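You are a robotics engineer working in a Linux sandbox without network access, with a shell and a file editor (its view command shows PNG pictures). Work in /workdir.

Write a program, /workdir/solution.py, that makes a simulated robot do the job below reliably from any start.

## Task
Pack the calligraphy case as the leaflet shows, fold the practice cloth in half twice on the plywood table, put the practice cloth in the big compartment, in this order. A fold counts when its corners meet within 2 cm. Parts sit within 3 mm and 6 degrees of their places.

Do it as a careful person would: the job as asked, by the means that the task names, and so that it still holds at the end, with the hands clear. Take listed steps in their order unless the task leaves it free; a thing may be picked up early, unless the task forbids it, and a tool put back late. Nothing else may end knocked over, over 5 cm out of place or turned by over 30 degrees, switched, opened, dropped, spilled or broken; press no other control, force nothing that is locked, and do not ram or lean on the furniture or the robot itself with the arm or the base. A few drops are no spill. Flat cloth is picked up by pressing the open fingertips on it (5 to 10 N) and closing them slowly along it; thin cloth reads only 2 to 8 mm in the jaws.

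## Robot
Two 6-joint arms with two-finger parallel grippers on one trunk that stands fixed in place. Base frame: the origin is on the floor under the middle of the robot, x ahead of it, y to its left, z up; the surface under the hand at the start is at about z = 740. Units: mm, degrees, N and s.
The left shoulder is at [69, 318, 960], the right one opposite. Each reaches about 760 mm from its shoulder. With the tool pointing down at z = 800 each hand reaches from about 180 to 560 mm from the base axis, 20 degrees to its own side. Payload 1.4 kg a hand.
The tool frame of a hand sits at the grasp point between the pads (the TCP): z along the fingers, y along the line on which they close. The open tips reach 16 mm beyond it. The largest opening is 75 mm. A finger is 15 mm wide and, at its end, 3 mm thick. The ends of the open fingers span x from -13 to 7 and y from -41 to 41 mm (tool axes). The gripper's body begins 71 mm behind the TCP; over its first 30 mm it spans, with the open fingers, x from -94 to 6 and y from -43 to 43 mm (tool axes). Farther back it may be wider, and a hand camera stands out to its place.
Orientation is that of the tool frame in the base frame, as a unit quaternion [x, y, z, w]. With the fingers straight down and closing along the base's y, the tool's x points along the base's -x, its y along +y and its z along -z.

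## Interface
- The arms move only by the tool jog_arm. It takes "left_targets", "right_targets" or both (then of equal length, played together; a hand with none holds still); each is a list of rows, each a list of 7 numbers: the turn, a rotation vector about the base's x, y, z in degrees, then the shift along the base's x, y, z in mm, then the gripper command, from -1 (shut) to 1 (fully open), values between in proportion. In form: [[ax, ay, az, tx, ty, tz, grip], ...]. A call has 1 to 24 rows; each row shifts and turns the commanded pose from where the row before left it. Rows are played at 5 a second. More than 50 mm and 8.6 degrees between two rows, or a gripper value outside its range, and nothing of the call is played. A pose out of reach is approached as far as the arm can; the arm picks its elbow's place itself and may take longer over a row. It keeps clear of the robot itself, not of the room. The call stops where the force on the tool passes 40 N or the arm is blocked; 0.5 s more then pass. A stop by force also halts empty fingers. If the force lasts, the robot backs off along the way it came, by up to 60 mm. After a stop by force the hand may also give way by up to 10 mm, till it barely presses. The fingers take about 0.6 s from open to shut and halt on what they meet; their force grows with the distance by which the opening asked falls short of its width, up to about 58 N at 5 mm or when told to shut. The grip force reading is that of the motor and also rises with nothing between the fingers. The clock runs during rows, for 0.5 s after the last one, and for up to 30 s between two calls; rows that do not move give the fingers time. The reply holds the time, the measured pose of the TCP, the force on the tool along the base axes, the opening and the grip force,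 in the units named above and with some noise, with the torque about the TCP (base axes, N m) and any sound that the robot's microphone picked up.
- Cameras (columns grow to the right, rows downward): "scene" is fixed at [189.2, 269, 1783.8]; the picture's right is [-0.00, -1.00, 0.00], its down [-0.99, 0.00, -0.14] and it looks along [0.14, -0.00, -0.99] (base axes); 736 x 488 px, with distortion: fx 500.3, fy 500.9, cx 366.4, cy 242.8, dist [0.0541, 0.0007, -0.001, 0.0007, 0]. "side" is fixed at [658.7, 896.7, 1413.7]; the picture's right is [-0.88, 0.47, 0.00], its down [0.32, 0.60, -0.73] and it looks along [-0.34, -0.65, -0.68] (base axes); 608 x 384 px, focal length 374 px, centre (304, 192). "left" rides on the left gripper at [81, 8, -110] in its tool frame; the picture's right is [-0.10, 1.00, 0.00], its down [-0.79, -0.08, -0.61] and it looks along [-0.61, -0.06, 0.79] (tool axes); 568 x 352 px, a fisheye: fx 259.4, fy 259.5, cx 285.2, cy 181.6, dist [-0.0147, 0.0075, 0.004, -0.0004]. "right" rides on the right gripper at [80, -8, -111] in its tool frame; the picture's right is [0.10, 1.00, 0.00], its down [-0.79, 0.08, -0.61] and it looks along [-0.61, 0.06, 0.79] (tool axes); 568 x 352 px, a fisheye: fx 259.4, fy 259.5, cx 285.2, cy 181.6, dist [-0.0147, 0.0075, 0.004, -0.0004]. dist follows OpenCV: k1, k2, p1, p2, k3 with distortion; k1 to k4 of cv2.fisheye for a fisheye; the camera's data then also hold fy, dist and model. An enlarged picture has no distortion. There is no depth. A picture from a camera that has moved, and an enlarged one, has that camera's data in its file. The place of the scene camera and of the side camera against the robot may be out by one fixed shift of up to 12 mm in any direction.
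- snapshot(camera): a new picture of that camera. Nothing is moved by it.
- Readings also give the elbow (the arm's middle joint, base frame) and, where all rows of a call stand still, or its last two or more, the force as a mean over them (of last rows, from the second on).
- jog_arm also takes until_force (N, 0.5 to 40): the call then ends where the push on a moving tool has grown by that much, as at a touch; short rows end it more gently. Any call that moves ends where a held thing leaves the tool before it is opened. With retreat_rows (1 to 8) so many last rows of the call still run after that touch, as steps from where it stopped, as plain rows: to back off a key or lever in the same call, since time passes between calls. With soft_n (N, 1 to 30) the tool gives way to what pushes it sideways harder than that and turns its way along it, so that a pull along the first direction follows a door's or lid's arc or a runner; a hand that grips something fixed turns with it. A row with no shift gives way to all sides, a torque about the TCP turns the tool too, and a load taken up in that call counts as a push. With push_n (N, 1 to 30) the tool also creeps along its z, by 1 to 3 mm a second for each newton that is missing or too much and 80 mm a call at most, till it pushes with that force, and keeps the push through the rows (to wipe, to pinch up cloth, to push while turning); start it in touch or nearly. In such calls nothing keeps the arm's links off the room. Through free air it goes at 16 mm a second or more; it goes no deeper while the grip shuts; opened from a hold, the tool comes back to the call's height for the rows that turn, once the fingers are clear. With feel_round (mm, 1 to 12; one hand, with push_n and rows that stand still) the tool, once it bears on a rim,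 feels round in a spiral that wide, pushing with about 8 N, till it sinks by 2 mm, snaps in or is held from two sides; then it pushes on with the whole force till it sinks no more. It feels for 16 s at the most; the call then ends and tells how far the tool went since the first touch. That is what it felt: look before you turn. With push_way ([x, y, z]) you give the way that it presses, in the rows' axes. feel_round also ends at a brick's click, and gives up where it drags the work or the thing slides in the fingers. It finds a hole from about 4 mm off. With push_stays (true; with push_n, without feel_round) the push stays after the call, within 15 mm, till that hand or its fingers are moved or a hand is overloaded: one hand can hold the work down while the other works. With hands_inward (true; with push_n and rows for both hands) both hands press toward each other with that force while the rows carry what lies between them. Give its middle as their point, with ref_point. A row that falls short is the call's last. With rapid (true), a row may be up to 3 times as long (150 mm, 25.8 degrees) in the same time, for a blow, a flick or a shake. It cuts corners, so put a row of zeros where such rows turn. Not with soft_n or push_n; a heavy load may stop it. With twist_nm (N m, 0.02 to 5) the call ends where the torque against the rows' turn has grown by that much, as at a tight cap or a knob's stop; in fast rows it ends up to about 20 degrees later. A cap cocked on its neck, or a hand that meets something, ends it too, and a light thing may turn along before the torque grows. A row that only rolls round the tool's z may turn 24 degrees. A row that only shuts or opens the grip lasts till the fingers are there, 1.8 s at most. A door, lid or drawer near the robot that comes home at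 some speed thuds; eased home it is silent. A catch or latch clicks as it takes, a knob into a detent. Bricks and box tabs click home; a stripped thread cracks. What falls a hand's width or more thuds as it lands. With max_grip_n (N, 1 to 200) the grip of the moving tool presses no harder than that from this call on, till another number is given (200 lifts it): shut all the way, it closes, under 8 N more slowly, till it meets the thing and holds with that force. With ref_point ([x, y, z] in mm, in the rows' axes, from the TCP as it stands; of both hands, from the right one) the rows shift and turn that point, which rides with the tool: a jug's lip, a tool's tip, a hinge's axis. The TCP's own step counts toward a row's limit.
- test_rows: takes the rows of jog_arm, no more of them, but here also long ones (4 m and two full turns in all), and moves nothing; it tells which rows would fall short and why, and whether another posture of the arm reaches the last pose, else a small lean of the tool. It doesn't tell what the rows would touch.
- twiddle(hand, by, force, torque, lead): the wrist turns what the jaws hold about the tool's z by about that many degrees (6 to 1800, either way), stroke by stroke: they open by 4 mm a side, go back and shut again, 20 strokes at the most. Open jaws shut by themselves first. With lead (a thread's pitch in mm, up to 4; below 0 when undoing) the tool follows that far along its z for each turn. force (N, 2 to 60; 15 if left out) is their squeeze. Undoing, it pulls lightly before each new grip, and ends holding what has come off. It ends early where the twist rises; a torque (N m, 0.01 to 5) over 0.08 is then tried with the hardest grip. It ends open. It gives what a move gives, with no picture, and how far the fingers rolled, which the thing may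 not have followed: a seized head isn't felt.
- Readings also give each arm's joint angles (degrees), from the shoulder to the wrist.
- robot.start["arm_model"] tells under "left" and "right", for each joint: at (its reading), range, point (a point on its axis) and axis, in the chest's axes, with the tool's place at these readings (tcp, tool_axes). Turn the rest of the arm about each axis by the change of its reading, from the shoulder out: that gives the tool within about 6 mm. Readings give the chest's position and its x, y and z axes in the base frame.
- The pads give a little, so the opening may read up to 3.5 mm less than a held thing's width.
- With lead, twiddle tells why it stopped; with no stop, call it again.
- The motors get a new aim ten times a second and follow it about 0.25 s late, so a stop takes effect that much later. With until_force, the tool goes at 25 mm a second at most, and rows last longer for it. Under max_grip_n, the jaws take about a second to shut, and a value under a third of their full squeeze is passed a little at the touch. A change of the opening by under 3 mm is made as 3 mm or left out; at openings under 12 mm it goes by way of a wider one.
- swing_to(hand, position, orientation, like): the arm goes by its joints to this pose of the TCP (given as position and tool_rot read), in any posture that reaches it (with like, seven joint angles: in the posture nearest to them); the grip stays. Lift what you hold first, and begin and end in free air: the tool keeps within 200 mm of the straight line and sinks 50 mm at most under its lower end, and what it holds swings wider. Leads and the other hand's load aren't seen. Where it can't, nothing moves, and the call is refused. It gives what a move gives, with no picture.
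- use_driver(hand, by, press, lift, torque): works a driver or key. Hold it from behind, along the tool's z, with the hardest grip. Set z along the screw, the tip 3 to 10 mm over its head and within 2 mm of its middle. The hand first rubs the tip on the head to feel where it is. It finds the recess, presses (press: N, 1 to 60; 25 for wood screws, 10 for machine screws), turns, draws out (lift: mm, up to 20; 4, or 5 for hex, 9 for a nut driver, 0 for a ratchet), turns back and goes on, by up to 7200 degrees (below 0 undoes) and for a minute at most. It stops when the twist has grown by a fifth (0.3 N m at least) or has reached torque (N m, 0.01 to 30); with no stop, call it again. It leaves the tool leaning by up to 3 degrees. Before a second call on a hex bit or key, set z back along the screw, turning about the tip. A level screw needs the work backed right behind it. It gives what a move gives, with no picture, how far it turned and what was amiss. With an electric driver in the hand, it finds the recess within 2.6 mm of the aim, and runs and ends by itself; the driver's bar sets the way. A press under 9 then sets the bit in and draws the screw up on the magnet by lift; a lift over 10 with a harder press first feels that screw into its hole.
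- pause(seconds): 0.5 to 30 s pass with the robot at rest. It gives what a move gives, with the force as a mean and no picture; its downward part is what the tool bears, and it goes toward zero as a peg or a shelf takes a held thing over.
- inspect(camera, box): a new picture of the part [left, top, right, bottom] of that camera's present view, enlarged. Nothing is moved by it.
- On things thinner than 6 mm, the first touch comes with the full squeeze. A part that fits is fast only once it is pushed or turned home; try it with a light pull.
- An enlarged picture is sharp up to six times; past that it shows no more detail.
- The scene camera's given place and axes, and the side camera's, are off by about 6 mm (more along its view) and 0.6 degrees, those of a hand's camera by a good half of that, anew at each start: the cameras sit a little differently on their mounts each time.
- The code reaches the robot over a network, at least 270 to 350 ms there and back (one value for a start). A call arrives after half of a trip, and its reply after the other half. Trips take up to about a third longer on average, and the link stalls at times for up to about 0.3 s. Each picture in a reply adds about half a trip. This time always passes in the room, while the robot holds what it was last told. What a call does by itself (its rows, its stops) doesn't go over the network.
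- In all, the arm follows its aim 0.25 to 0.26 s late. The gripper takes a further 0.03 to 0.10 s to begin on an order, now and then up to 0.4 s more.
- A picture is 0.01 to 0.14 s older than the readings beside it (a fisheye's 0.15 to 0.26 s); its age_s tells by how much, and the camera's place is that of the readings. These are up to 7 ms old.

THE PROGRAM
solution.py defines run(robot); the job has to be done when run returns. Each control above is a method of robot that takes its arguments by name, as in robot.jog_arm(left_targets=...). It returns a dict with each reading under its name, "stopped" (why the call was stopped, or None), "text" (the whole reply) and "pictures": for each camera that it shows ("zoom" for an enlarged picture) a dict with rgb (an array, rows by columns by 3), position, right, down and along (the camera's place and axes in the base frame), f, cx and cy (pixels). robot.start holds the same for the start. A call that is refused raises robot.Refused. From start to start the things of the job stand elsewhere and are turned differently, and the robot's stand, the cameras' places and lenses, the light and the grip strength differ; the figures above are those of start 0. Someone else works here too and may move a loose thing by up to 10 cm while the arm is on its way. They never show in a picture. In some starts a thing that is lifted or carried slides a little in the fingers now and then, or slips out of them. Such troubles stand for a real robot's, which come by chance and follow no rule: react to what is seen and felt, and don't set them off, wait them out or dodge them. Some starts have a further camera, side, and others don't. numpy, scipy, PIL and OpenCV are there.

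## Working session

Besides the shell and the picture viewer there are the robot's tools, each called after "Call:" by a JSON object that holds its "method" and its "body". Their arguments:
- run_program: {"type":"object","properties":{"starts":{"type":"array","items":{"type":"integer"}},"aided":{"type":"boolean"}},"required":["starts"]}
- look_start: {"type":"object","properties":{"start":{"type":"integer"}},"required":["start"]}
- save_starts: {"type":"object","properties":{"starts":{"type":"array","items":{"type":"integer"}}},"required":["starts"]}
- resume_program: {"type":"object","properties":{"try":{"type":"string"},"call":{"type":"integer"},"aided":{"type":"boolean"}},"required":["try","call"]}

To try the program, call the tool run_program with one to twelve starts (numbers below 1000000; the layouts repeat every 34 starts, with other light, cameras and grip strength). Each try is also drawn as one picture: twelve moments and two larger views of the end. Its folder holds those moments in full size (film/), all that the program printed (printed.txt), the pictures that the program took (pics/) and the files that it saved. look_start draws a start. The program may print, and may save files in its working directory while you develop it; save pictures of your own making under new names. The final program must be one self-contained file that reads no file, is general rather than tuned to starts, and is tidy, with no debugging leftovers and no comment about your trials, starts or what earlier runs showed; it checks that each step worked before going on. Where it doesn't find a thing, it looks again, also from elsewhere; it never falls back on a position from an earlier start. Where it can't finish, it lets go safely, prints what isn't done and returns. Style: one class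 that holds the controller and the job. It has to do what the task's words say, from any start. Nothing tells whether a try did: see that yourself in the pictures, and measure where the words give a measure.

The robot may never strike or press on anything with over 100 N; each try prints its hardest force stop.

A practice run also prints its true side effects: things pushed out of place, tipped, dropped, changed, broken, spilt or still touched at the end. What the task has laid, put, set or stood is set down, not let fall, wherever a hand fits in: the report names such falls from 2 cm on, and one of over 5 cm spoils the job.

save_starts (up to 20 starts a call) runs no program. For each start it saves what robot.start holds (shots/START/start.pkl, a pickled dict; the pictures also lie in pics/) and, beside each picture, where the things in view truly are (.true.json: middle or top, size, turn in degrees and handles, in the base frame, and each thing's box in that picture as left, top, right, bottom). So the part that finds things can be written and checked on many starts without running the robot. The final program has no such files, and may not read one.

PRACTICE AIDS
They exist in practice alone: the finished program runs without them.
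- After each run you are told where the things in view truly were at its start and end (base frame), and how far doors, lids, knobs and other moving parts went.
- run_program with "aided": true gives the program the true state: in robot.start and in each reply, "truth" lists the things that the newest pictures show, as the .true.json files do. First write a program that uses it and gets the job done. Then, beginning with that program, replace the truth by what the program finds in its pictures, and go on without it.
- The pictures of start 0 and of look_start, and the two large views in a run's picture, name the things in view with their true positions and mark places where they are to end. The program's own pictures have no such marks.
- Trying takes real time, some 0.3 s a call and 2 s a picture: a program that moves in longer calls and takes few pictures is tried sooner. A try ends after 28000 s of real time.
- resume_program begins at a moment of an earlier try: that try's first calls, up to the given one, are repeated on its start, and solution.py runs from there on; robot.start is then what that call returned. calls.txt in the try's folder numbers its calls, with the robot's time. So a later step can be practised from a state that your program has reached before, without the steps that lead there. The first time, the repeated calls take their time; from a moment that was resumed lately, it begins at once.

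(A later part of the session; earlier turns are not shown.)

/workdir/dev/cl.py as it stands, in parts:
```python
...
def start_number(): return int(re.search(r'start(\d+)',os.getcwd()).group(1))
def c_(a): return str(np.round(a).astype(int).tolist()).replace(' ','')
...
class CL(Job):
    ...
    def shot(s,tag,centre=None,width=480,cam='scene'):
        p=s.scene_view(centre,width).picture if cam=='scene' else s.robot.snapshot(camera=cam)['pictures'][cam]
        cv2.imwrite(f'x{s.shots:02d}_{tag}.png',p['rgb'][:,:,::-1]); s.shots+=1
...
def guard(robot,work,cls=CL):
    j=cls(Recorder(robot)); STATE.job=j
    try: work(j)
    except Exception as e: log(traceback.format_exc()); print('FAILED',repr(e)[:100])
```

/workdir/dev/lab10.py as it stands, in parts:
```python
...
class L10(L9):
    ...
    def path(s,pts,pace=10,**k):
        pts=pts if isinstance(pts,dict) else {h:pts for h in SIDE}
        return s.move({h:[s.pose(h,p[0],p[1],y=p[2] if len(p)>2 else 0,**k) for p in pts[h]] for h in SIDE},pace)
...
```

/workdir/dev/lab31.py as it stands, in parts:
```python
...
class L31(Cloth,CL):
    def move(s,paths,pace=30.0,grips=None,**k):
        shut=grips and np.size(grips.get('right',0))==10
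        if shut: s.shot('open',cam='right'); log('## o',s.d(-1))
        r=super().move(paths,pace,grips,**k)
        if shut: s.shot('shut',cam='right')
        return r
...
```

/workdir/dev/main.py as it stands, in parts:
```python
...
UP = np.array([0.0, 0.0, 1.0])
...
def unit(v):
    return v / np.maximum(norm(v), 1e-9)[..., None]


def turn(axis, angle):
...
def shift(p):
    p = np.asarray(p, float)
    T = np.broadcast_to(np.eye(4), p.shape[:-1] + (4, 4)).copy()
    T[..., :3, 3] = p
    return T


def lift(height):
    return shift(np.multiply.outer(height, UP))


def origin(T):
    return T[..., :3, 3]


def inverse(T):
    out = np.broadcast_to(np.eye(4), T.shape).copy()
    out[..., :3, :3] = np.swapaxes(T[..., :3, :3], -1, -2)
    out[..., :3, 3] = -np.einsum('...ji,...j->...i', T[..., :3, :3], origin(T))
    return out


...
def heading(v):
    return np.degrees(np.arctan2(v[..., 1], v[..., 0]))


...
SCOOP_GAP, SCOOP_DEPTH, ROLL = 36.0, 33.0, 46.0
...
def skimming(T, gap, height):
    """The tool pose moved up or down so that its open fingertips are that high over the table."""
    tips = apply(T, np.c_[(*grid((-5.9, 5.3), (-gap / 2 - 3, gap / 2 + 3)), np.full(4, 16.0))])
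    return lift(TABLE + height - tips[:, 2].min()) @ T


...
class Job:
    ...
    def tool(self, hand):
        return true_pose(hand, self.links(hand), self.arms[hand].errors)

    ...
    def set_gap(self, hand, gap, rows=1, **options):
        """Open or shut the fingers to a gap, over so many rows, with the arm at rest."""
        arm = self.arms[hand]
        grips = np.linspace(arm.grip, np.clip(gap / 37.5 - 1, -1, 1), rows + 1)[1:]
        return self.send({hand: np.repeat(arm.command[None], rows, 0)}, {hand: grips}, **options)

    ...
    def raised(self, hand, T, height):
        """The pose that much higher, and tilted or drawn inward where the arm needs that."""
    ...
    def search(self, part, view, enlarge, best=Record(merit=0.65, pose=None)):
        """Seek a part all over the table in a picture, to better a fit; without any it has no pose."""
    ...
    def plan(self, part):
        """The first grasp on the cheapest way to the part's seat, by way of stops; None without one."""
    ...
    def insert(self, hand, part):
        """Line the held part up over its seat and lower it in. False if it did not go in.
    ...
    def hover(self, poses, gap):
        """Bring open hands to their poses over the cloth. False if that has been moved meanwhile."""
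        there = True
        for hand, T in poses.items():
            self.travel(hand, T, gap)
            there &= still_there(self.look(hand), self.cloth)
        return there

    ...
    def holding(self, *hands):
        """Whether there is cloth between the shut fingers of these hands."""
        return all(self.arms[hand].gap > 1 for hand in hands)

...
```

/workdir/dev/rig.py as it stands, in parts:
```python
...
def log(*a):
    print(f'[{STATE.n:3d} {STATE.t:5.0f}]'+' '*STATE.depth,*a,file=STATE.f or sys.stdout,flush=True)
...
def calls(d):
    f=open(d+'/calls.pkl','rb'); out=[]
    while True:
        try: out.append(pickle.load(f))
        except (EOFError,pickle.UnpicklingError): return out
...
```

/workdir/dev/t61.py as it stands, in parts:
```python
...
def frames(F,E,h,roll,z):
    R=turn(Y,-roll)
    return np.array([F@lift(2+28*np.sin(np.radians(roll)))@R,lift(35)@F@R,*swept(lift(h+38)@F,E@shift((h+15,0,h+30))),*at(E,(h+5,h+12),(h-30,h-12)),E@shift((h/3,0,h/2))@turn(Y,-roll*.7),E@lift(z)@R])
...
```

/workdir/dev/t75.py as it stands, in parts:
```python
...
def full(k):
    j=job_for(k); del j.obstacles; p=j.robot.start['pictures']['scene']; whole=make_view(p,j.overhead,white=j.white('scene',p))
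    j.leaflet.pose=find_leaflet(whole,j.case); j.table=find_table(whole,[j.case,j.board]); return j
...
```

```bash
cd /workdir; cat > dev/t129.py <<'E'
import sys; sys.path.insert(0,'/workdir/dev')
from rig import *
import glob,re
for run in sys.argv[1:]:
  for d in sorted(glob.glob(f'runs/{run}_start*'),key=lambda d:int(d.split('start')[1])):
    g=glob.glob(d+'/ck_*_stow.pkl')
    if not g: continue
    n0=int(re.search(r'ck_(\d+)_stow',g[0]).group(1)); n=-1; seq=[]
    for name,kw,r in calls(d):
        if isinstance(r,str): continue
        n+=1
        t=[x for x in (r.get('truth') or []) if x['name']=='practice cloth']
        if n>=n0 and t: seq.append(t[0])
    print(d[5:],seq[0]['size'],seq[-1]['size'])
print(seq[0])
E
python dev/t129.py 052 055; grep -n -i "cell\|mesh" -r dev/*.py | head
```

```text
dev/cam.py:23:    P=np.stack([*np.meshgrid(xs,ys,indexing='ij'),np.full((len(xs),len(ys)),z)],-1)
dev/main.py:96:    return [a.ravel() for a in np.meshgrid(*axes, indexing='ij')]
dev/main.py:475:def plan_view(view, low, high, z, cell):
dev/main.py:477:    xs, ys = np.arange(low[0], high[0], cell), np.arange(low[1], high[1], cell)
dev/main.py:683:CELL = 2.0
dev/main.py:685:CELLS = (460, 880)
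dev/main.py:696:    field = np.full(CELLS, TABLE, np.float32)
dev/main.py:701:            low, high = (np.clip((p[:2] - CORNER) // CELL + 1, 0, CELLS).astype(int)
dev/main.py:705:            level = -((np.c_[i, j] * CELL + CORNER) @ planes[:, :2].T + planes[:, 3])
dev/main.py:711:            cover(field, (rim[:, :2] - CORNER) / CELL, TABLE + INSERT - depth)Traceback (most recent call last):
  File "/workdir/dev/t129.py", line 14, in <module>
    print(d[5:],seq[0]['size'],seq[-1]['size'])
                ~~~~~~^^^^^^^^
KeyError: 'size'
```

```bash
cd /workdir; sed -i "s/print(d\[5:\],seq\[0\]\['size'\],seq\[-1\]\['size'\])/pass/" dev/t129.py; python dev/t129.py 055
```

```text
{'name': 'practice cloth', 'centre': [367.0, 29.0, 746.0], 'corners': [[272.0, -28.0, 741.0], [453.0, -42.0, 744.0], [457.0, 87.0, 756.0], [287.0, 91.0, 758.0]], 'top_z': 770.0, 'own_corners': [[453.0, -42.0, 744.0], [442.0, -37.0, 741.0], [443.0, -39.0, 743.0], [441.0, -41.0, 743.0]], 'lies_open': 0.27}
```

```bash
cd /workdir; sed -i "s/^    pass/    print(d[5:],seq[0]['top_z'],seq[-1]['top_z'],seq[0]['lies_open'],seq[-1]['lies_open'])/" dev/t129.py; python dev/t129.py 052 055 | cut -c1-60 | paste - - -; python - <<'E'
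import sys; sys.path.insert(0,'/workdir/dev')
from rig import *
n=-1
for name,kw,r in calls('runs/052_start41'):
    if isinstance(r,str): continue
    n+=1
    t=[x for x in (r.get('truth') or []) if x['name']=='practice cloth']
    if t and n>66 and 'left_position' in r: print(n,t[0]['top_z'],end='; ')
E
ls runs/052_start41 | grep png | tr '\n' ' '
```

```text
052_start17 770.0 772.0 0.27 0.28	052_start31 767.0 771.0 0.27 0.27	052_start41 768.0 772.0 0.27 0.26
052_start42 772.0 771.0 0.27 0.27	052_start43 769.0 768.0 0.27 0.28	052_start51 769.0 772.0 0.28 0.29
052_start77 773.0 771.0 0.26 0.27	052_start81 778.0 771.0 0.27 0.26	052_start85 770.0 768.0 0.27 0.27
052_start105 768.0 779.0 0.3 0.28	052_start130 768.0 768.0 0.27 0.29	052_start266 771.0 773.0 0.26 0.29
055_start17 771.0 767.0 0.27 0.28	055_start31 772.0 771.0 0.27 0.28	055_start41 771.0 774.0 0.26 0.29
055_start42 768.0 768.0 0.28 0.28	055_start43 769.0 774.0 0.27 0.28	055_start51 772.0 767.0 0.26 0.28
055_start65 769.0 767.0 0.27 0.28	055_start77 771.0 770.0 0.27 0.29	055_start81 767.0 767.0 0.27 0.27
055_start85 770.0 769.0 0.27 0.27	055_start105 772.0 773.0 0.27 0.28	055_start130 770.0 770.0 0.27 0.28
{'name': 'practice cloth', 'centre': [367.0, 29.0, 746.0], '		
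67 778.0; 68 933.0; 69 930.0; 70 929.0; 71 872.0; 72 793.0; 73 765.0; 74 765.0; 75 765.0; 76 765.0; 77 765.0; 80 814.0; 81 841.0; 82 827.0; 83 778.0; 84 768.0; 85 777.0; 86 775.0; 87 768.0; 88 768.0; 89 768.0; 95 768.0; 98 768.0; 99 768.0; 100 768.0; 101 768.0; 102 768.0; 103 769.0; 104 769.0; 107 769.0; 108 769.0; 110 769.0; 111 769.0; 112 774.0; 113 817.0; 114 815.0; 115 776.0; 116 779.0; 117 777.0; 118 772.0; 119 772.0; film.png x00_f1row.png x01_f1row.png x02_f1row.png x03_f1row.png x04_f1row.png x05_f1row.png x06_f1.png x07_f2.png x08_in.png 
```

```bash
cd /workdir; for r in 054 055; do for d in runs/${r}_start*; do echo "${d##*start} $(grep '## P' $d/log.txt | tail -1 | sed 's/^[^#]*## //') $(grep '## f1' $d/log.txt | sed 's/^[^#]*## //') $(grep '## C' $d/log.txt | grep ' s\|]s' | head -1 | sed 's/.*\[\[/[[/')"; done; done; grep -v '^ *$' runs/055_start85/log.txt | sed -n '1,400p' | grep -n 'x-\?[0-9]' | head -5
```

```text
105 P 4 x1.5g0 e23.5 x-1.5g0 e17.5 | x-2.0g23 x1.5g22 True f1 [9,7] [3,6] [[6,-19],[-11,-7],[-7,-1]]s22
130 P 2 x0.0g0 e20.5 x-1.5g0 eNone | x-1.0g22 x1.5g22 True f1 [10,2] [2,1] [[2,-29],[-5,-18],[-2,-16]]s29
17 P 1 x-1.5g0 e19.5 x-0.5g0 e22.0 | x-2.5g23 x2.0g22 True f1 [0,5] [-2,4] [[6,-4],[-6,-5],[-7,0]]s14
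31 P 2 x-1.5g0 e20.5 x0.5g0 eNone | x-1.0g22 x1.5g22 True f1 [13,1] [1,2] [[16,-2],[4,-4],[5,-3]]s16
41 P 4 x-1.5g0 e21.5 x-0.5g0 e25.5 | x-1.5g23 x2.0g22 True f1 [-2,8] [3,7] [[4,-10],[-3,-3],[0,4]]s15
42 P 3 x-1.0g0 e21.0 x-1.5g0 e23.5 | x-2.0g22 x1.0g21 True f1 [0,7] [0,6] [[8,-5],[-17,-14],[-16,-8]]s27
43 P 2 x0.0g0 e20.0 x1.0g0 e21.0 | x-1.5g23 x1.5g22 True f1 [3,3] [-2,2] [[6,-3],[-2,-4],[-5,-1]]s12
51 P 2 x0.0g0 e20.5 x0.0g0 e20.5 | x-1.5g23 x1.0g20 True f1 [5,2] [-2,1] [[9,-1],[-1,5],[-3,7]]s15
65 P 2 x0.0g0 e21.5 x1.0g0 eNone | x-1.5g22 x3.0g22 True f1 [12,1] [0,0] [[14,-2],[1,2],[1,2]]s14
77 P 3 x0.0g0 e21.5 x-1.0g0 e22.0 | x-1.0g23 x1.5g20 True f1 [4,2] [-2,2] [[5,-3],[-3,1],[-5,3]]s13
81 P 2 x0.0g0 e21.0 x-1.0g0 e23.0 | x-1.5g22 x2.0g21 True f1 [1,4] [0,4] [[5,-4],[-7,-3],[-6,2]]s13
85 P 2 x-2.5g0 e21.0 x-0.5g0 e22.0 | x-2.0g23 x1.5g22 True f1 [5,2] [-1,3] [[6,-4],[-4,2],[-4,4]]s14
105 P 2 x-2.0g23 x1.5g21 True f1 [4,2] [-2,3] [[10,-4],[-4,-5],[-5,-2]]s16
130 P 2 x-1.0g22 x0.5g23 True f1 [6,2] [-1,2] [[12,-1],[2,2],[1,4]]s12
17 P 2 x-1.5g22 x2.0g21 True f1 [5,2] [-1,2] [[11,-8],[-3,-10],[-4,-7]]s16
31 P 2 x-1.5g22 x1.0g22 True f1 [6,4] [-3,3] [[12,-2],[7,1],[5,4]]s12
41 P 2 x-1.5g23 x1.0g20 True f1 [-2,6] [0,5] [[6,-8],[-3,-10],[-2,-4]]s11
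42 P 4 x-1.5g22 x0.5g21 True f1 [6,2] [0,2] [[12,-8],[-9,-8],[-9,-5]]s22
43 P 2 x-1.5g23 x0.5g21 True f1 [7,2] [-1,3] [[8,-7],[-3,-7],[-3,-4]]s12
51 P 2 x-1.5g22 x1.5g21 True f1 [3,2] [-2,2] [[10,-4],[-3,-3],[-5,-1]]s16
65 P 4 x-1.5g23 x2.0g22 True f1 [5,-3] [-2,-1] [[12,-2],[3,7],[1,7]]s15
77 P 3 x1.0g23 x2.5g21 True f1 [3,4] [1,4] [[11,-2],[-3,-4],[-2,0]]s14
81 P 2 x-1.0g22 x2.5g21 True f1 [5,2] [0,2] [[9,-7],[1,1],[1,3]]s13
85 P 2 x-2.0g23 x1.0g22 True f1 [6,3] [-1,2] [[10,-5],[-1,3],[-3,5]]s17
39:[ 65    99] ## P 2 x-2.0g23 x1.0g22 True
```

```bash
cd /workdir; cat > dev/lab32.py <<'E'
from lab31 import *
V=Record(depth=20,gap=30,follow=1,along=0,margin=21,aside=4,roll=46,top=68)
def scooping(crease): return crease @ shift((V.depth, V.along, 4)) @ turn(Y, -V.roll)
def towing(crease, case):
    end, hold = case @ shift((-V.along, 22+V.depth, 5)) @ turn(Z, 90), scooping(crease)
    far, aside, _ = origin(inverse(end) @ hold)
    out = np.r_[far - 18, np.linspace(far - 48, 96, 4), 52, 22, 7, 0]
    up = np.r_[48, np.full(4, V.top), V.top-8, 36, 18, 9]
    left = np.clip((out - 96) / (far - 114), 0, 1)
    way = (end @ shift(np.c_[out, aside * left, up]) @ turn(Z, heading((inverse(end) @ crease)[:3, X]) * left)
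           @ turn(Y, -np.interp(out, (7, 22), (32, V.roll))))
    return np.array([hold, shift(-6 * crease[:3, X]) @ lift(22) @ hold, *way])
def turning_over(spine):
    angle = np.r_[np.arange(10, 180, 20), 180, 180]
    aside = np.outer((angle / 180) ** 2, (V.aside, -5, 3)) + 9 * UP
    aside[-1] = (V.aside-14, 3, 9)
    radius = M.SPAN / 2 - 16 * np.sin(np.radians(angle))
    return spine @ shift(aside) @ turn(Y, -ROLL) @ turn(Z, -angle) @ shift(np.outer(radius, (0, 1, 0)))
M.towing=towing; M.turning_over=turning_over
class L32(L31):
    def scoop(self, plan):
        way, gaps = unit(plan.frames[0][:3, X] * (1, 1, 0)), np.linspace(V.gap, 0, 10)
        slant = abs(plan.path[0][:3, Y] @ way)*V.follow
        T, *shutting = (skimming(shift(-gap / 2 * slant * way) @ plan.path[0], gap, 2 - gap / 14 * 36/V.gap) for gap in gaps)
        over, high, low, near, close = (shift(up * UP - back * way) @ T
                                        for back, up in ((34, 0), (30, 25), (24, 12), (20, 5), (12, 1)))
        if not self.hover({'right': self.raised('right', over, 70)}, V.gap): return False
        self.move({'right': [high, low, near]}, 10, learn=True)
        self.move({'right': [close, T]}, 5)
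        self.move({'right': shutting}, grips={'right': gaps / 37.5 - 1})
        self.set_gap('right', 0)
        if self.holding('right'):
            self.move({'right': [lift(2) @ self.tool('right'), plan.path[1]]}, 8)
            if self.holding('right'):
                log('## sc',self.arms['right'].gap,self.d(-1)); self.shot('lift',cam='right'); return True
            self.move({'right': lift(2) @ T}, 8)
        self.set_gap('right', V.gap, 3)
        self.move({'right': [near, self.raised('right', near, 70)]}, 10)
        log('## missed')
        return False
A=dict(depth=20,gap=30,follow=1); B=dict(depth=18,gap=32,follow=0.6); C=dict(depth=22,gap=30,follow=0.8,along=25)
TABLE_={17:(A,14,4),51:(B,14,0),31:(C,14,4),43:(A,21,0),77:(B,21,0),105:(C,21,0),41:(A,29,4),42:(B,29,0),85:(C,29,4),81:(A,14,0),130:(B,29,4),65:(C,21,4)}
def run(robot):
    v,m,a=TABLE_[start_number()]; V.__dict__.update(v); V.aside=a; M.MARGIN=float(m); M.SPAN=274-2*m
    log('## V',list(v.values()),m,a); guard(robot,work,L32)
E
grep -n "class Record" -A6 src/*.py | head -12; grep -n "^from\|^import" dev/trace_.py dev/rig.py; cat solution.py; python -c "
import sys; sys.path.insert(0,'dev'); import lab32; print(lab32.towing(lab32.shift((400,100,741))@lab32.turn(2,90),lab32.shift((400,-200,740)))[:,:3,3].round())"
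```

```text
dev/trace_.py:2:from rig import *
dev/trace_.py:3:import rig
dev/rig.py:2:import os
dev/rig.py:4:import sys,pickle,time,copy,functools,traceback,numpy as np,cv2
dev/rig.py:6:import main as M
dev/rig.py:7:from main import *
import sys; sys.path.insert(0,'/workdir/dev')
from lab31 import *
[[ 400.  120.  745.]
 [ 400.  114.  767.]
 [ 400.  102.  793.]
 [ 400.   72.  813.]
 [ 400.   27.  813.]
 [ 400.  -17.  813.]
 [ 400.  -62.  813.]
 [ 400. -106.  805.]
 [ 400. -136.  781.]
 [ 400. -151.  763.]
 [ 400. -158.  754.]]
```

```bash
cd /workdir; printf "import sys; sys.path.insert(0,'/workdir/dev')\nfrom lab32 import *\n" > solution.py; python -c "
import solution; print(solution.run, solution.V)"
```

```text
<function run at 0x7fddd65f4400> namespace(depth=20, gap=30, follow=1, along=0, margin=21, aside=4, roll=46, top=68)
```

Call:
{"method": "run_program", "body": {"starts": [17,51,31,43,77,105,41,42,85,81,130,65], "aided": true}}

```text
start 17: the program ran to its end; ended at 245 s after 113 calls; force stops 0; side effects: none; picture: runs/056_start17/film.png
truly, at the start (base frame, mm): beige writing brush middle [363.0, 478.0, 764.0], turned -90.0 degrees; brass paperweight middle [217.0, 557.0, 756.0], turned 1.0 degrees; brown writing brush middle [363.0, 438.0, 764.0], turned -90.0 degrees; brass paperweight middle [444.0, 543.0, 758.0], turned -52.0 degrees; ink stone middle [251.0, 355.0, 760.0], turned -90.0 degrees; black ink bottle middle [436.0, 393.0, 782.0], turned -90.0 degrees; stone seal middle [583.0, 363.0, 750.0], turned -168.0 degrees; seal paste pot middle [505.0, 297.0, 758.0], turned 97.0 degrees; ink stone cover middle [358.0, 355.0, 757.0], turned -90.0 degrees; paste pot cover middle [498.0, 417.0, 763.0],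 turned -90.0 degrees; practice cloth middle [364.0, 119.0, 741.0], its own corners [[190.0, 264.0, 741.0], [187.0, -10.0, 741.0], [530.0, -18.0, 741.0], [533.0, 255.0, 741.0]], 100% lying open; plywood table top [548.0, 105.0, 740.0], turned 90.0 degrees; big compartment top [348.0, -145.0, 744.0], turned -90.0 degrees; calligraphy parts board middle [363.0, 425.0, 750.0], turned -90.0 degrees; calligraphy case middle [348.0, -240.0, 753.0], turned -90.0 degrees; calligraphy leaflet middle [648.0, 43.0, 873.0], turned -94.0 degrees
truly, at the end (base frame, mm): beige writing brush middle [363.0, 478.0, 764.0], turned -90.0 degrees; brass paperweight middle [217.0, 557.0, 756.0], turned 1.0 degrees; brown writing brush middle [363.0, 438.0, 764.0], turned -90.0 degrees; brass paperweight middle [444.0, 543.0, 758.0], turned -52.0 degrees; ink stone middle [251.0, 355.0, 760.0], turned -90.0 degrees; black ink bottle middle [436.0, 393.0, 782.0], turned -90.0 degrees; stone seal middle [583.0, 363.0, 750.0], turned -168.0 degrees; seal paste pot middle [505.0, 297.0, 758.0], turned 97.0 degrees; ink stone cover middle [358.0, 355.0, 757.0], turned -90.0 degrees; paste pot cover middle [498.0, 417.0, 763.0], turned -90.0 degrees; practice cloth middle [345.0, -145.0, 748.0], its own corners [[253.0, -84.0, 749.0], [269.0, -80.0, 745.0], [267.0, -79.0, 747.0], [266.0, -81.0, 748.0]], 28% lying open; plywood table top [548.0, 105.0, 740.0], turned 90.0 degrees; big compartment top [348.0, -145.0, 744.0], turned -90.0 degrees; blue letter tile middle [388.0, -589.0, 780.0], turned -90.0 degrees; letter rail middle [321.0, -652.0, 759.0], turned -90.0 degrees; orange letter tile middle [388.0, -631.0, 780.0], turned -90.0 degrees
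[  0     0] ## V [20, 30, 1] 14 4

start 51: the program ran to its end; ended at 258 s after 118 calls; force stops 0; side effects: none; picture: runs/056_start51/film.png
truly, at the start (base frame, mm): beige writing brush middle [363.0, 478.0, 764.0], turned -90.0 degrees; brass paperweight middle [217.0, 557.0, 756.0], turned 1.0 degrees; brown writing brush middle [363.0, 438.0, 764.0], turned -90.0 degrees; brass paperweight middle [444.0, 543.0, 758.0], turned -52.0 degrees; ink stone middle [251.0, 355.0, 760.0], turned -90.0 degrees; black ink bottle middle [436.0, 393.0, 782.0], turned -90.0 degrees; stone seal middle [583.0, 363.0, 750.0], turned -168.0 degrees; seal paste pot middle [505.0, 297.0, 758.0], turned 97.0 degrees; ink stone cover middle [358.0, 355.0, 757.0], turned -90.0 degrees; paste pot cover middle [498.0, 417.0, 763.0], turned -90.0 degrees; practice cloth middle [364.0, 119.0, 741.0], its own corners [[190.0, 264.0, 741.0], [187.0, -10.0, 741.0], [530.0, -18.0, 741.0], [533.0, 255.0, 741.0]], 100% lying open; plywood table top [548.0, 105.0, 740.0], turned 90.0 degrees; big compartment top [348.0, -145.0, 744.0], turned -90.0 degrees; calligraphy parts board middle [363.0, 425.0, 750.0], turned -90.0 degrees; calligraphy case middle [348.0, -240.0, 753.0], turned -90.0 degrees; calligraphy leaflet middle [648.0, 43.0, 873.0], turned -94.0 degrees
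truly, at the end (base frame, mm): beige writing brush middle [363.0, 478.0, 764.0], turned -90.0 degrees; brass paperweight middle [217.0, 557.0, 756.0], turned 1.0 degrees; brown writing brush middle [363.0, 438.0, 764.0], turned -90.0 degrees; brass paperweight middle [444.0, 543.0, 758.0], turned -52.0 degrees; ink stone middle [251.0, 355.0, 760.0], turned -90.0 degrees; black ink bottle middle [436.0, 393.0, 782.0], turned -90.0 degrees; stone seal middle [583.0, 363.0, 750.0], turned -168.0 degrees; seal paste pot middle [505.0, 297.0, 758.0], turned 97.0 degrees; ink stone cover middle [358.0, 355.0, 757.0], turned -90.0 degrees; paste pot cover middle [498.0, 417.0, 763.0], turned -90.0 degrees; practice cloth middle [348.0, -143.0, 748.0], its own corners [[261.0, -74.0, 751.0], [276.0, -76.0, 745.0], [276.0, -70.0, 747.0], [279.0, -68.0, 747.0]], 28% lying open; plywood table top [548.0, 105.0, 740.0], turned 90.0 degrees; big compartment top [348.0, -145.0, 744.0], turned -90.0 degrees; blue letter tile middle [388.0, -589.0, 780.0], turned -90.0 degrees; letter rail middle [321.0, -652.0, 759.0], turned -90.0 degrees; orange letter tile middle [388.0, -631.0, 780.0], turned -90.0 degrees
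[  0     0] ## V [18, 32, 0.6] 14 0

start 31: the program ran to its end; ended at 345 s after 178 calls; force stops 0; side effects: none; picture: runs/056_start31/film.png
truly, at the start (base frame, mm): beige writing brush middle [463.0, 578.0, 764.0], turned -90.0 degrees; brass paperweight middle [453.0, 642.0, 758.0], turned 39.0 degrees; brown writing brush middle [463.0, 538.0, 764.0], turned -90.0 degrees; brass paperweight middle [345.0, 668.0, 749.0], turned 84.0 degrees; ink stone middle [289.0, 487.0, 758.0], turned 0.0 degrees; black ink bottle middle [551.0, 694.0, 756.0], turned -2.0 degrees; stone seal middle [495.0, 407.0, 777.0], turned 136.0 degrees; seal paste pot middle [633.0, 602.0, 759.0], turned -9.0 degrees; ink stone cover middle [618.0, 428.0, 757.0], turned 1.0 degrees; paste pot cover middle [598.0, 517.0, 763.0], turned -90.0 degrees; practice cloth middle [464.0, 219.0, 741.0], its own corners [[290.0, 363.0, 741.0], [288.0, 91.0, 741.0], [630.0, 83.0, 741.0], [630.0, 354.0, 749.0]], 100% lying open; plywood table top [648.0, 205.0, 740.0], turned 90.0 degrees; big compartment top [448.0, -45.0, 744.0], turned -90.0 degrees; calligraphy case middle [448.0, -140.0, 753.0], turned -90.0 degrees; calligraphy parts board middle [463.0, 525.0, 750.0], turned -90.0 degrees
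truly, at the end (base frame, mm): beige writing brush middle [463.0, 578.0, 764.0], turned -90.0 degrees; brass paperweight middle [453.0, 642.0, 758.0], turned 39.0 degrees; brown writing brush middle [463.0, 538.0, 764.0], turned -90.0 degrees; brass paperweight middle [345.0, 668.0, 749.0], turned 84.0 degrees; ink stone middle [289.0, 487.0, 758.0], turned 0.0 degrees; black ink bottle middle [551.0, 694.0, 756.0], turned -2.0 degrees; stone seal middle [496.0, 408.0, 777.0], turned 137.0 degrees; seal paste pot middle [633.0, 602.0, 759.0], turned -9.0 degrees; ink stone cover middle [618.0, 428.0, 757.0], turned 1.0 degrees; paste pot cover middle [598.0, 517.0, 763.0], turned -90.0 degrees; practice cloth middle [444.0, -43.0, 750.0], its own corners [[346.0, -2.0, 745.0], [364.0, 20.0, 745.0], [362.0, 21.0, 747.0], [366.0, 18.0, 748.0]], 28% lying open; plywood table top [648.0, 205.0, 740.0], turned 90.0 degrees; big compartment top [448.0, -45.0, 744.0], turned -90.0 degrees; letter rail middle [421.0, -552.0, 759.0], turned -90.0 degrees; orange letter tile middle [488.0, -531.0, 780.0], turned -90.0 degrees; blue letter tile middle [488.0, -489.0, 780.0], turned -90.0 degrees
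[  0     0] ## V [22, 30, 0.8, 25] 14 4

start 43: the program ran to its end; ended at 245 s after 112 calls; force stops 0; side effects: none; picture: runs/056_start43/film.png
truly, at the start (base frame, mm): beige writing brush middle [363.0, 428.0, 764.0], turned -90.0 degrees; brass paperweight middle [225.0, 402.0, 758.0], turned -7.0 degrees; brown writing brush middle [363.0, 388.0, 764.0], turned -90.0 degrees; brass paperweight middle [457.0, 497.0, 758.0], turned -165.0 degrees; ink stone middle [220.0, 279.0, 760.0], turned 148.0 degrees; black ink bottle middle [436.0, 343.0, 782.0], turned -90.0 degrees; stone seal middle [519.0, 240.0, 768.0], turned -171.0 degrees; seal paste pot middle [539.0, 435.0, 757.0], turned -144.0 degrees; ink stone cover middle [358.0, 305.0, 757.0], turned -90.0 degrees; paste pot cover middle [339.0, 525.0, 754.0], turned 172.0 degrees; practice cloth middle [364.0, 70.0, 741.0], its own corners [[190.0, 214.0, 741.0], [187.0, -60.0, 741.0], [530.0, -68.0, 741.0], [533.0, 205.0, 741.0]], 100% lying open; plywood table top [548.0, 55.0, 740.0], turned 90.0 degrees; big compartment top [348.0, -195.0, 744.0], turned -90.0 degrees; calligraphy parts board middle [363.0, 375.0, 750.0], turned -90.0 degrees; calligraphy case middle [348.0, -290.0, 753.0], turned -90.0 degrees; calligraphy leaflet middle [658.0, 52.0, 873.0], turned -88.0 degrees
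truly, at the end (base frame, mm): beige writing brush middle [363.0, 428.0, 764.0], turned -90.0 degrees; brass paperweight middle [225.0, 402.0, 758.0], turned -7.0 degrees; brown writing brush middle [363.0, 388.0, 764.0], turned -90.0 degrees; brass paperweight middle [457.0, 497.0, 758.0], turned -165.0 degrees; ink stone middle [220.0, 279.0, 760.0], turned 148.0 degrees; black ink bottle middle [436.0, 343.0, 782.0], turned -90.0 degrees; stone seal middle [519.0, 240.0, 768.0], turned -171.0 degrees; seal paste pot middle [539.0, 435.0, 757.0], turned -144.0 degrees; ink stone cover middle [358.0, 305.0, 757.0], turned -90.0 degrees; paste pot cover middle [339.0, 525.0, 754.0], turned 172.0 degrees; practice cloth middle [354.0, -197.0, 749.0], its own corners [[266.0, -131.0, 748.0], [291.0, -120.0, 745.0], [291.0, -114.0, 747.0], [289.0, -123.0, 749.0]], 28% lying open; plywood table top [548.0, 55.0, 740.0], turned 90.0 degrees; big compartment top [348.0, -195.0, 744.0], turned -90.0 degrees; blue letter tile middle [388.0, -639.0, 780.0], turned -90.0 degrees; orange letter tile middle [388.0, -681.0, 780.0], turned -90.0 degrees; letter rail middle [321.0, -702.0, 759.0], turned -90.0 degrees
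[  0     0] ## V [20, 30, 1] 21 0

start 77: the program ran to its end; ended at 245 s after 117 calls; force stops 0; side effects: none; picture: runs/056_start77/film.png
truly, at the start (base frame, mm): beige writing brush middle [363.0, 428.0, 764.0], turned -90.0 degrees; brass paperweight middle [225.0, 402.0, 758.0], turned -7.0 degrees; brown writing brush middle [363.0, 388.0, 764.0], turned -90.0 degrees; brass paperweight middle [457.0, 497.0, 758.0], turned -165.0 degrees; ink stone middle [220.0, 279.0, 760.0], turned 148.0 degrees; black ink bottle middle [436.0, 343.0, 782.0], turned -90.0 degrees; stone seal middle [519.0, 240.0, 768.0], turned -171.0 degrees; seal paste pot middle [539.0, 435.0, 757.0], turned -144.0 degrees; ink stone cover middle [358.0, 305.0, 757.0], turned -90.0 degrees; paste pot cover middle [339.0, 525.0, 754.0], turned 172.0 degrees; practice cloth middle [364.0, 69.0, 741.0], its own corners [[190.0, 214.0, 741.0], [187.0, -60.0, 741.0], [530.0, -68.0, 741.0], [533.0, 205.0, 741.0]], 100% lying open; plywood table top [548.0, 55.0, 740.0], turned 90.0 degrees; big compartment top [348.0, -195.0, 744.0], turned -90.0 degrees; calligraphy parts board middle [363.0, 375.0, 750.0], turned -90.0 degrees; calligraphy leaflet middle [658.0, 52.0, 873.0], turned -88.0 degrees; calligraphy case middle [348.0, -290.0, 753.0], turned -90.0 degrees
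truly, at the end (base frame, mm): beige writing brush middle [363.0, 428.0, 764.0], turned -90.0 degrees; brass paperweight middle [225.0, 402.0, 758.0], turned -7.0 degrees; brown writing brush middle [363.0, 388.0, 764.0], turned -90.0 degrees; brass paperweight middle [457.0, 497.0, 758.0], turned -165.0 degrees; ink stone middle [220.0, 279.0, 760.0], turned 148.0 degrees; black ink bottle middle [436.0, 343.0, 782.0], turned -90.0 degrees; stone seal middle [519.0, 240.0, 768.0], turned -171.0 degrees; seal paste pot middle [539.0, 435.0, 757.0], turned -144.0 degrees; ink stone cover middle [358.0, 305.0, 757.0], turned -90.0 degrees; paste pot cover middle [339.0, 525.0, 754.0], turned 172.0 degrees; practice cloth middle [350.0, -196.0, 749.0], its own corners [[261.0, -129.0, 748.0], [273.0, -132.0, 745.0], [272.0, -131.0, 747.0], [274.0, -129.0, 747.0]], 27% lying open; plywood table top [548.0, 55.0, 740.0], turned 90.0 degrees; big compartment top [348.0, -195.0, 744.0], turned -90.0 degrees; blue letter tile middle [388.0, -639.0, 780.0], turned -90.0 degrees; letter rail middle [321.0, -702.0, 759.0], turned -90.0 degrees; orange letter tile middle [388.0, -681.0, 780.0], turned -90.0 degrees
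[  0     0] ## V [18, 32, 0.6] 21 0

start 105: the program ran to its end; ended at 264 s after 127 calls; force stops 0; side effects: none; picture: runs/056_start105/film.png
truly, at the start (base frame, mm): beige writing brush middle [413.0, 528.0, 764.0], turned -90.0 degrees; brass paperweight middle [498.0, 610.0, 749.0], turned -85.0 degrees; brown writing brush middle [413.0, 488.0, 764.0], turned -90.0 degrees; brass paperweight middle [529.0, 567.0, 758.0], turned -81.0 degrees; ink stone middle [238.0, 375.0, 758.0], turned -5.0 degrees; black ink bottle middle [486.0, 443.0, 782.0], turned -90.0 degrees; stone seal middle [558.0, 520.0, 777.0], turned 13.0 degrees; seal paste pot middle [512.0, 383.0, 760.0], turned 121.0 degrees; ink stone cover middle [408.0, 405.0, 757.0], turned -90.0 degrees; paste pot cover middle [548.0, 467.0, 763.0], turned -90.0 degrees; practice cloth middle [414.0, 169.0, 741.0], its own corners [[240.0, 314.0, 741.0], [237.0, 40.0, 741.0], [580.0, 32.0, 741.0], [583.0, 305.0, 741.0]], 100% lying open; plywood table top [598.0, 155.0, 740.0], turned 90.0 degrees; big compartment top [398.0, -95.0, 744.0], turned -90.0 degrees; calligraphy parts board middle [413.0, 475.0, 750.0], turned -90.0 degrees; calligraphy case middle [398.0, -190.0, 753.0], turned -90.0 degrees
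truly, at the end (base frame, mm): beige writing brush middle [413.0, 528.0, 764.0], turned -90.0 degrees; brass paperweight middle [498.0, 610.0, 749.0], turned -85.0 degrees; brown writing brush middle [413.0, 488.0, 764.0], turned -90.0 degrees; brass paperweight middle [529.0, 567.0, 758.0], turned -81.0 degrees; ink stone middle [238.0, 375.0, 758.0], turned -5.0 degrees; black ink bottle middle [486.0, 443.0, 782.0], turned -90.0 degrees; stone seal middle [558.0, 520.0, 777.0], turned 13.0 degrees; seal paste pot middle [512.0, 383.0, 760.0], turned 121.0 degrees; ink stone cover middle [408.0, 405.0, 757.0], turned -90.0 degrees; paste pot cover middle [548.0, 467.0, 763.0], turned -90.0 degrees; practice cloth middle [390.0, -93.0, 749.0], its own corners [[296.0, -33.0, 749.0], [311.0, -32.0, 745.0], [311.0, -31.0, 747.0], [312.0, -25.0, 748.0]], 27% lying open; plywood table top [598.0, 155.0, 740.0], turned 90.0 degrees; big compartment top [398.0, -95.0, 744.0], turned -90.0 degrees; letter rail middle [371.0, -602.0, 759.0], turned -90.0 degrees; blue letter tile middle [438.0, -539.0, 780.0], turned -90.0 degrees; orange letter tile middle [438.0, -581.0, 780.0], turned -90.0 degrees
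[  0     0] ## V [22, 30, 0.8, 25] 21 0

start 41: the program ran to its end; ended at 251 s after 120 calls; force stops 0; side effects: none; picture: runs/056_start41/film.png
truly, at the start (base frame, mm): beige writing brush middle [363.0, 628.0, 764.0], turned -90.0 degrees; brass paperweight middle [305.0, 709.0, 755.0], turned -52.0 degrees; brown writing brush middle [363.0, 588.0, 764.0], turned -90.0 degrees; brass paperweight middle [456.0, 691.0, 758.0], turned 75.0 degrees; ink stone middle [218.0, 499.0, 760.0], turned -15.0 degrees; black ink bottle middle [436.0, 543.0, 782.0], turned -90.0 degrees; stone seal middle [288.0, 439.0, 768.0], turned -169.0 degrees; seal paste pot middle [496.0, 491.0, 760.0], turned -90.0 degrees; ink stone cover middle [358.0, 505.0, 757.0], turned -90.0 degrees; paste pot cover middle [498.0, 567.0, 763.0], turned -90.0 degrees; practice cloth middle [365.0, 269.0, 741.0], its own corners [[190.0, 412.0, 741.0], [190.0, 139.0, 741.0], [531.0, 132.0, 744.0], [533.0, 405.0, 741.0]], 100% lying open; plywood table top [548.0, 255.0, 740.0], turned 90.0 degrees; big compartment top [348.0, 5.0, 744.0], turned -90.0 degrees; calligraphy case middle [348.0, -90.0, 753.0], turned -90.0 degrees; calligraphy parts board middle [363.0, 575.0, 750.0], turned -90.0 degrees; calligraphy leaflet middle [622.0, 135.0, 873.0], turned -100.0 degrees
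truly, at the end (base frame, mm): beige writing brush middle [363.0, 628.0, 764.0], turned -90.0 degrees; brass paperweight middle [305.0, 709.0, 755.0], turned -52.0 degrees; brown writing brush middle [363.0, 588.0, 764.0], turned -90.0 degrees; brass paperweight middle [456.0, 691.0, 758.0], turned 75.0 degrees; ink stone middle [218.0, 499.0, 760.0], turned -15.0 degrees; black ink bottle middle [436.0, 543.0, 782.0], turned -90.0 degrees; stone seal middle [286.0, 444.0, 768.0], turned -179.0 degrees; seal paste pot middle [496.0, 491.0, 760.0], turned -90.0 degrees; ink stone cover middle [358.0, 505.0, 757.0], turned -90.0 degrees; paste pot cover middle [498.0, 567.0, 763.0], turned -90.0 degrees; practice cloth middle [346.0, 11.0, 748.0], its own corners [[247.0, 68.0, 746.0], [269.0, 73.0, 745.0], [271.0, 75.0, 746.0], [260.0, 70.0, 747.0]], 28% lying open; plywood table top [548.0, 255.0, 740.0], turned 90.0 degrees; big compartment top [348.0, 5.0, 744.0], turned -90.0 degrees; letter rail middle [321.0, -502.0, 759.0], turned -90.0 degrees; red letter tile middle [388.0, -523.0, 780.0], turned -90.0 degrees; orange letter tile middle [388.0, -481.0, 780.0], turned -90.0 degrees
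[  0     0] ## V [20, 30, 1] 29 4

start 42: the program ran to its end; ended at 253 s after 112 calls; force stops 0; side effects: none; picture: runs/056_start42/film.png
truly, at the start (base frame, mm): beige writing brush middle [416.0, 511.0, 764.0], turned -91.0 degrees; brass paperweight middle [309.0, 628.0, 749.0], turned -150.0 degrees; brown writing brush middle [415.0, 471.0, 764.0], turned -91.0 degrees; brass paperweight middle [468.0, 607.0, 748.0], turned 84.0 degrees; ink stone middle [241.0, 368.0, 758.0], turned 178.0 degrees; black ink bottle middle [488.0, 426.0, 782.0], turned -90.0 degrees; stone seal middle [301.0, 382.0, 777.0], turned 105.0 degrees; seal paste pot middle [561.0, 360.0, 760.0], turned -113.0 degrees; ink stone cover middle [410.0, 388.0, 757.0], turned -90.0 degrees; paste pot cover middle [257.0, 462.0, 763.0], turned -46.0 degrees; practice cloth middle [414.0, 169.0, 741.0], its own corners [[240.0, 314.0, 741.0], [237.0, 40.0, 741.0], [580.0, 32.0, 741.0], [583.0, 305.0, 741.0]], 100% lying open; plywood table top [598.0, 155.0, 740.0], turned 90.0 degrees; big compartment top [398.0, -95.0, 744.0], turned -90.0 degrees; calligraphy parts board middle [415.0, 458.0, 750.0], turned -90.0 degrees; calligraphy case middle [398.0, -190.0, 753.0], turned -90.0 degrees
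truly, at the end (base frame, mm): beige writing brush middle [416.0, 511.0, 764.0], turned -91.0 degrees; brass paperweight middle [309.0, 628.0, 749.0], turned -150.0 degrees; brown writing brush middle [415.0, 471.0, 764.0], turned -91.0 degrees; brass paperweight middle [468.0, 607.0, 748.0], turned 84.0 degrees; ink stone middle [241.0, 368.0, 758.0], turned 178.0 degrees; black ink bottle middle [488.0, 426.0, 782.0], turned -90.0 degrees; stone seal middle [301.0, 382.0, 777.0], turned 105.0 degrees; seal paste pot middle [561.0, 360.0, 760.0], turned -113.0 degrees; ink stone cover middle [410.0, 388.0, 757.0], turned -90.0 degrees; paste pot cover middle [257.0, 462.0, 763.0], turned -46.0 degrees; practice cloth middle [395.0, -89.0, 749.0], its own corners [[311.0, -28.0, 749.0], [313.0, -25.0, 745.0], [312.0, -21.0, 747.0], [322.0, -24.0, 748.0]], 28% lying open; plywood table top [598.0, 155.0, 740.0], turned 90.0 degrees; big compartment top [398.0, -95.0, 744.0], turned -90.0 degrees; letter rail middle [371.0, -602.0, 759.0], turned -90.0 degrees; blue letter tile middle [438.0, -539.0, 780.0], turned -90.0 degrees; orange letter tile middle [438.0, -581.0, 780.0], turned -90.0 degrees
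[  0     0] ## V [18, 32, 0.6] 29 0
The corners of the cloth do not meet in the compartment.

start 85: the program ran to its end; ended at 245 s after 120 calls; force stops 0; side effects: none; picture: runs/056_start85/film.png
truly, at the start (base frame, mm): beige writing brush middle [363.0, 478.0, 764.0], turned -90.0 degrees; brass paperweight middle [217.0, 557.0, 756.0], turned 1.0 degrees; brown writing brush middle [363.0, 438.0, 764.0], turned -90.0 degrees; brass paperweight middle [444.0, 543.0, 758.0], turned -52.0 degrees; ink stone middle [251.0, 355.0, 760.0], turned -90.0 degrees; black ink bottle middle [436.0, 393.0, 782.0], turned -90.0 degrees; stone seal middle [583.0, 363.0, 750.0], turned -168.0 degrees; seal paste pot middle [505.0, 297.0, 758.0], turned 97.0 degrees; ink stone cover middle [358.0, 355.0, 757.0], turned -90.0 degrees; paste pot cover middle [498.0, 417.0, 763.0], turned -90.0 degrees; practice cloth middle [364.0, 119.0, 741.0], its own corners [[190.0, 264.0, 741.0], [187.0, -10.0, 741.0], [530.0, -18.0, 741.0], [533.0, 255.0, 741.0]], 100% lying open; plywood table top [548.0, 105.0, 740.0], turned 90.0 degrees; big compartment top [348.0, -145.0, 744.0], turned -90.0 degrees; calligraphy parts board middle [363.0, 425.0, 750.0], turned -90.0 degrees; calligraphy case middle [348.0, -240.0, 753.0], turned -90.0 degrees; calligraphy leaflet middle [648.0, 43.0, 873.0], turned -94.0 degrees
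truly, at the end (base frame, mm): beige writing brush middle [363.0, 478.0, 764.0], turned -90.0 degrees; brass paperweight middle [217.0, 557.0, 756.0], turned 1.0 degrees; brown writing brush middle [363.0, 438.0, 764.0], turned -90.0 degrees; brass paperweight middle [444.0, 543.0, 758.0], turned -52.0 degrees; ink stone middle [251.0, 355.0, 760.0], turned -90.0 degrees; black ink bottle middle [436.0, 393.0, 782.0], turned -90.0 degrees; stone seal middle [583.0, 363.0, 750.0], turned -168.0 degrees; seal paste pot middle [505.0, 297.0, 758.0], turned 97.0 degrees; ink stone cover middle [358.0, 355.0, 757.0], turned -90.0 degrees; paste pot cover middle [498.0, 417.0, 763.0], turned -90.0 degrees; practice cloth middle [343.0, -141.0, 749.0], its own corners [[257.0, -74.0, 749.0], [269.0, -71.0, 745.0], [268.0, -70.0, 747.0], [271.0, -73.0, 748.0]], 27% lying open; plywood table top [548.0, 105.0, 740.0], turned 90.0 degrees; big compartment top [348.0, -145.0, 744.0], turned -90.0 degrees; blue letter tile middle [388.0, -589.0, 780.0], turned -90.0 degrees; letter rail middle [321.0, -652.0, 759.0], turned -90.0 degrees; orange letter tile middle [388.0, -631.0, 780.0], turned -90.0 degrees
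[  0     0] ## V [22, 30, 0.8, 25] 29 4

start 81: the program ran to its end; ended at 270 s after 123 calls; force stops 0; side effects: none; picture: runs/056_start81/film.png
truly, at the start (base frame, mm): beige writing brush middle [411.0, 567.0, 764.0], turned -91.0 degrees; brass paperweight middle [252.0, 634.0, 758.0], turned -110.0 degrees; brown writing brush middle [411.0, 527.0, 764.0], turned -91.0 degrees; brass paperweight middle [453.0, 649.0, 756.0], turned -2.0 degrees; ink stone middle [297.0, 446.0, 760.0], turned -91.0 degrees; black ink bottle middle [522.0, 686.0, 756.0], turned 1.0 degrees; stone seal middle [288.0, 383.0, 768.0], turned 176.0 degrees; seal paste pot middle [564.0, 438.0, 760.0], turned -158.0 degrees; ink stone cover middle [404.0, 445.0, 757.0], turned -91.0 degrees; paste pot cover middle [545.0, 504.0, 763.0], turned -91.0 degrees; practice cloth middle [414.0, 219.0, 741.0], its own corners [[240.0, 364.0, 741.0], [237.0, 90.0, 741.0], [580.0, 82.0, 741.0], [583.0, 355.0, 741.0]], 100% lying open; plywood table top [598.0, 205.0, 740.0], turned 90.0 degrees; big compartment top [398.0, -45.0, 744.0], turned -90.0 degrees; calligraphy case middle [398.0, -140.0, 753.0], turned -90.0 degrees; calligraphy parts board middle [410.0, 515.0, 750.0], turned -91.0 degrees
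truly, at the end (base frame, mm): beige writing brush middle [411.0, 567.0, 764.0], turned -91.0 degrees; brass paperweight middle [252.0, 634.0, 758.0], turned -110.0 degrees; brown writing brush middle [411.0, 527.0, 764.0], turned -91.0 degrees; brass paperweight middle [453.0, 649.0, 756.0], turned -2.0 degrees; ink stone middle [297.0, 446.0, 760.0], turned -91.0 degrees; black ink bottle middle [522.0, 686.0, 756.0], turned 1.0 degrees; stone seal middle [288.0, 383.0, 768.0], turned 176.0 degrees; seal paste pot middle [564.0, 438.0, 760.0], turned -158.0 degrees; ink stone cover middle [404.0, 445.0, 757.0], turned -91.0 degrees; paste pot cover middle [545.0, 504.0, 763.0], turned -91.0 degrees; practice cloth middle [398.0, -40.0, 749.0], its own corners [[308.0, 24.0, 749.0], [321.0, 23.0, 745.0], [319.0, 25.0, 747.0], [322.0, 27.0, 748.0]], 27% lying open; plywood table top [598.0, 205.0, 740.0], turned 90.0 degrees; big compartment top [398.0, -45.0, 744.0], turned -90.0 degrees; letter rail middle [371.0, -552.0, 759.0], turned -90.0 degrees; orange letter tile middle [438.0, -531.0, 780.0], turned -90.0 degrees; blue letter tile middle [438.0, -489.0, 780.0], turned -90.0 degrees
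[  0     0] ## V [20, 30, 1] 14 0

start 130: the program ran to its end; ended at 541 s after 275 calls; force stops 0; side effects: none; picture: runs/056_start130/film.png
truly, at the start (base frame, mm): beige writing brush middle [363.0, 478.0, 764.0], turned -90.0 degrees; brass paperweight middle [225.0, 569.0, 754.0], turned 58.0 degrees; brown writing brush middle [363.0, 438.0, 764.0], turned -90.0 degrees; brass paperweight middle [401.0, 564.0, 755.0], turned -30.0 degrees; ink stone middle [218.0, 324.0, 760.0], turned -111.0 degrees; black ink bottle middle [332.0, 604.0, 756.0], turned 176.0 degrees; stone seal middle [352.0, 288.0, 768.0], turned 156.0 degrees; seal paste pot middle [455.0, 315.0, 760.0], turned 109.0 degrees; ink stone cover middle [535.0, 493.0, 756.0], turned -102.0 degrees; paste pot cover middle [498.0, 417.0, 763.0], turned -90.0 degrees; practice cloth middle [364.0, 119.0, 741.0], its own corners [[190.0, 264.0, 741.0], [187.0, -10.0, 741.0], [530.0, -18.0, 741.0], [533.0, 255.0, 741.0]], 100% lying open; plywood table top [548.0, 105.0, 740.0], turned 90.0 degrees; big compartment top [348.0, -145.0, 744.0], turned -90.0 degrees; calligraphy parts board middle [363.0, 425.0, 750.0], turned -90.0 degrees; calligraphy case middle [348.0, -240.0, 753.0], turned -90.0 degrees; calligraphy leaflet middle [658.0, -14.0, 873.0], turned -86.0 degrees
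truly, at the end (base frame, mm): beige writing brush middle [363.0, 478.0, 764.0], turned -90.0 degrees; brass paperweight middle [225.0, 569.0, 754.0], turned 58.0 degrees; brown writing brush middle [363.0, 438.0, 764.0], turned -90.0 degrees; brass paperweight middle [401.0, 564.0, 755.0], turned -30.0 degrees; ink stone middle [218.0, 324.0, 760.0], turned -111.0 degrees; black ink bottle middle [332.0, 604.0, 756.0], turned 176.0 degrees; stone seal middle [352.0, 288.0, 768.0], turned 156.0 degrees; seal paste pot middle [455.0, 315.0, 760.0], turned 109.0 degrees; ink stone cover middle [535.0, 493.0, 756.0], turned -102.0 degrees; paste pot cover middle [498.0, 417.0, 763.0], turned -90.0 degrees; practice cloth middle [349.0, -145.0, 749.0], its own corners [[249.0, -101.0, 746.0], [283.0, -68.0, 745.0], [281.0, -64.0, 747.0], [269.0, -88.0, 748.0]], 29% lying open; plywood table top [548.0, 105.0, 740.0], turned 90.0 degrees; big compartment top [348.0, -145.0, 744.0], turned -90.0 degrees; blue letter tile middle [388.0, -589.0, 780.0], turned -90.0 degrees; letter rail middle [321.0, -652.0, 759.0], turned -90.0 degrees; orange letter tile middle [388.0, -631.0, 780.0], turned -90.0 degrees
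[  0     0] ## V [18, 32, 0.6] 29 4
FAILED RuntimeError('the cloth lies over the wall of the compartment')

start 65: the program ran to its end; ended at 1000 s after 531 calls; force stops 0; side effects: none; picture: runs/056_start65/film.png
truly, at the start (base frame, mm): beige writing brush middle [463.0, 578.0, 764.0], turned -90.0 degrees; brass paperweight middle [453.0, 642.0, 758.0], turned 39.0 degrees; brown writing brush middle [463.0, 538.0, 764.0], turned -90.0 degrees; brass paperweight middle [345.0, 668.0, 749.0], turned 84.0 degrees; ink stone middle [289.0, 487.0, 758.0], turned 0.0 degrees; black ink bottle middle [551.0, 694.0, 756.0], turned -2.0 degrees; stone seal middle [495.0, 407.0, 777.0], turned 136.0 degrees; seal paste pot middle [633.0, 602.0, 759.0], turned -9.0 degrees; ink stone cover middle [618.0, 428.0, 757.0], turned 1.0 degrees; paste pot cover middle [598.0, 517.0, 763.0], turned -90.0 degrees; practice cloth middle [464.0, 219.0, 741.0], its own corners [[290.0, 363.0, 741.0], [288.0, 91.0, 741.0], [630.0, 83.0, 741.0], [630.0, 354.0, 749.0]], 100% lying open; plywood table top [648.0, 205.0, 740.0], turned 90.0 degrees; big compartment top [448.0, -45.0, 744.0], turned -90.0 degrees; calligraphy case middle [448.0, -140.0, 753.0], turned -90.0 degrees; calligraphy parts board middle [463.0, 525.0, 750.0], turned -90.0 degrees
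truly, at the end (base frame, mm): beige writing brush middle [463.0, 578.0, 764.0], turned -90.0 degrees; brass paperweight middle [453.0, 642.0, 758.0], turned 39.0 degrees; brown writing brush middle [463.0, 538.0, 764.0], turned -90.0 degrees; brass paperweight middle [345.0, 668.0, 749.0], turned 84.0 degrees; ink stone middle [289.0, 487.0, 758.0], turned 0.0 degrees; black ink bottle middle [551.0, 694.0, 756.0], turned -2.0 degrees; stone seal middle [506.0, 375.0, 750.0], turned -133.0 degrees; seal paste pot middle [633.0, 602.0, 759.0], turned -9.0 degrees; ink stone cover middle [618.0, 428.0, 757.0], turned 1.0 degrees; paste pot cover middle [598.0, 517.0, 763.0], turned -90.0 degrees; practice cloth middle [442.0, -39.0, 749.0], its own corners [[352.0, 21.0, 748.0], [365.0, 22.0, 745.0], [363.0, 25.0, 747.0], [364.0, 24.0, 748.0]], 27% lying open; plywood table top [648.0, 205.0, 740.0], turned 90.0 degrees; big compartment top [448.0, -45.0, 744.0], turned -90.0 degrees; letter rail middle [421.0, -552.0, 759.0], turned -90.0 degrees; orange letter tile middle [488.0, -531.0, 780.0], turned -90.0 degrees; blue letter tile middle [488.0, -489.0, 780.0], turned -90.0 degrees
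[  0     0] ## V [22, 30, 0.8, 25] 21 4
```

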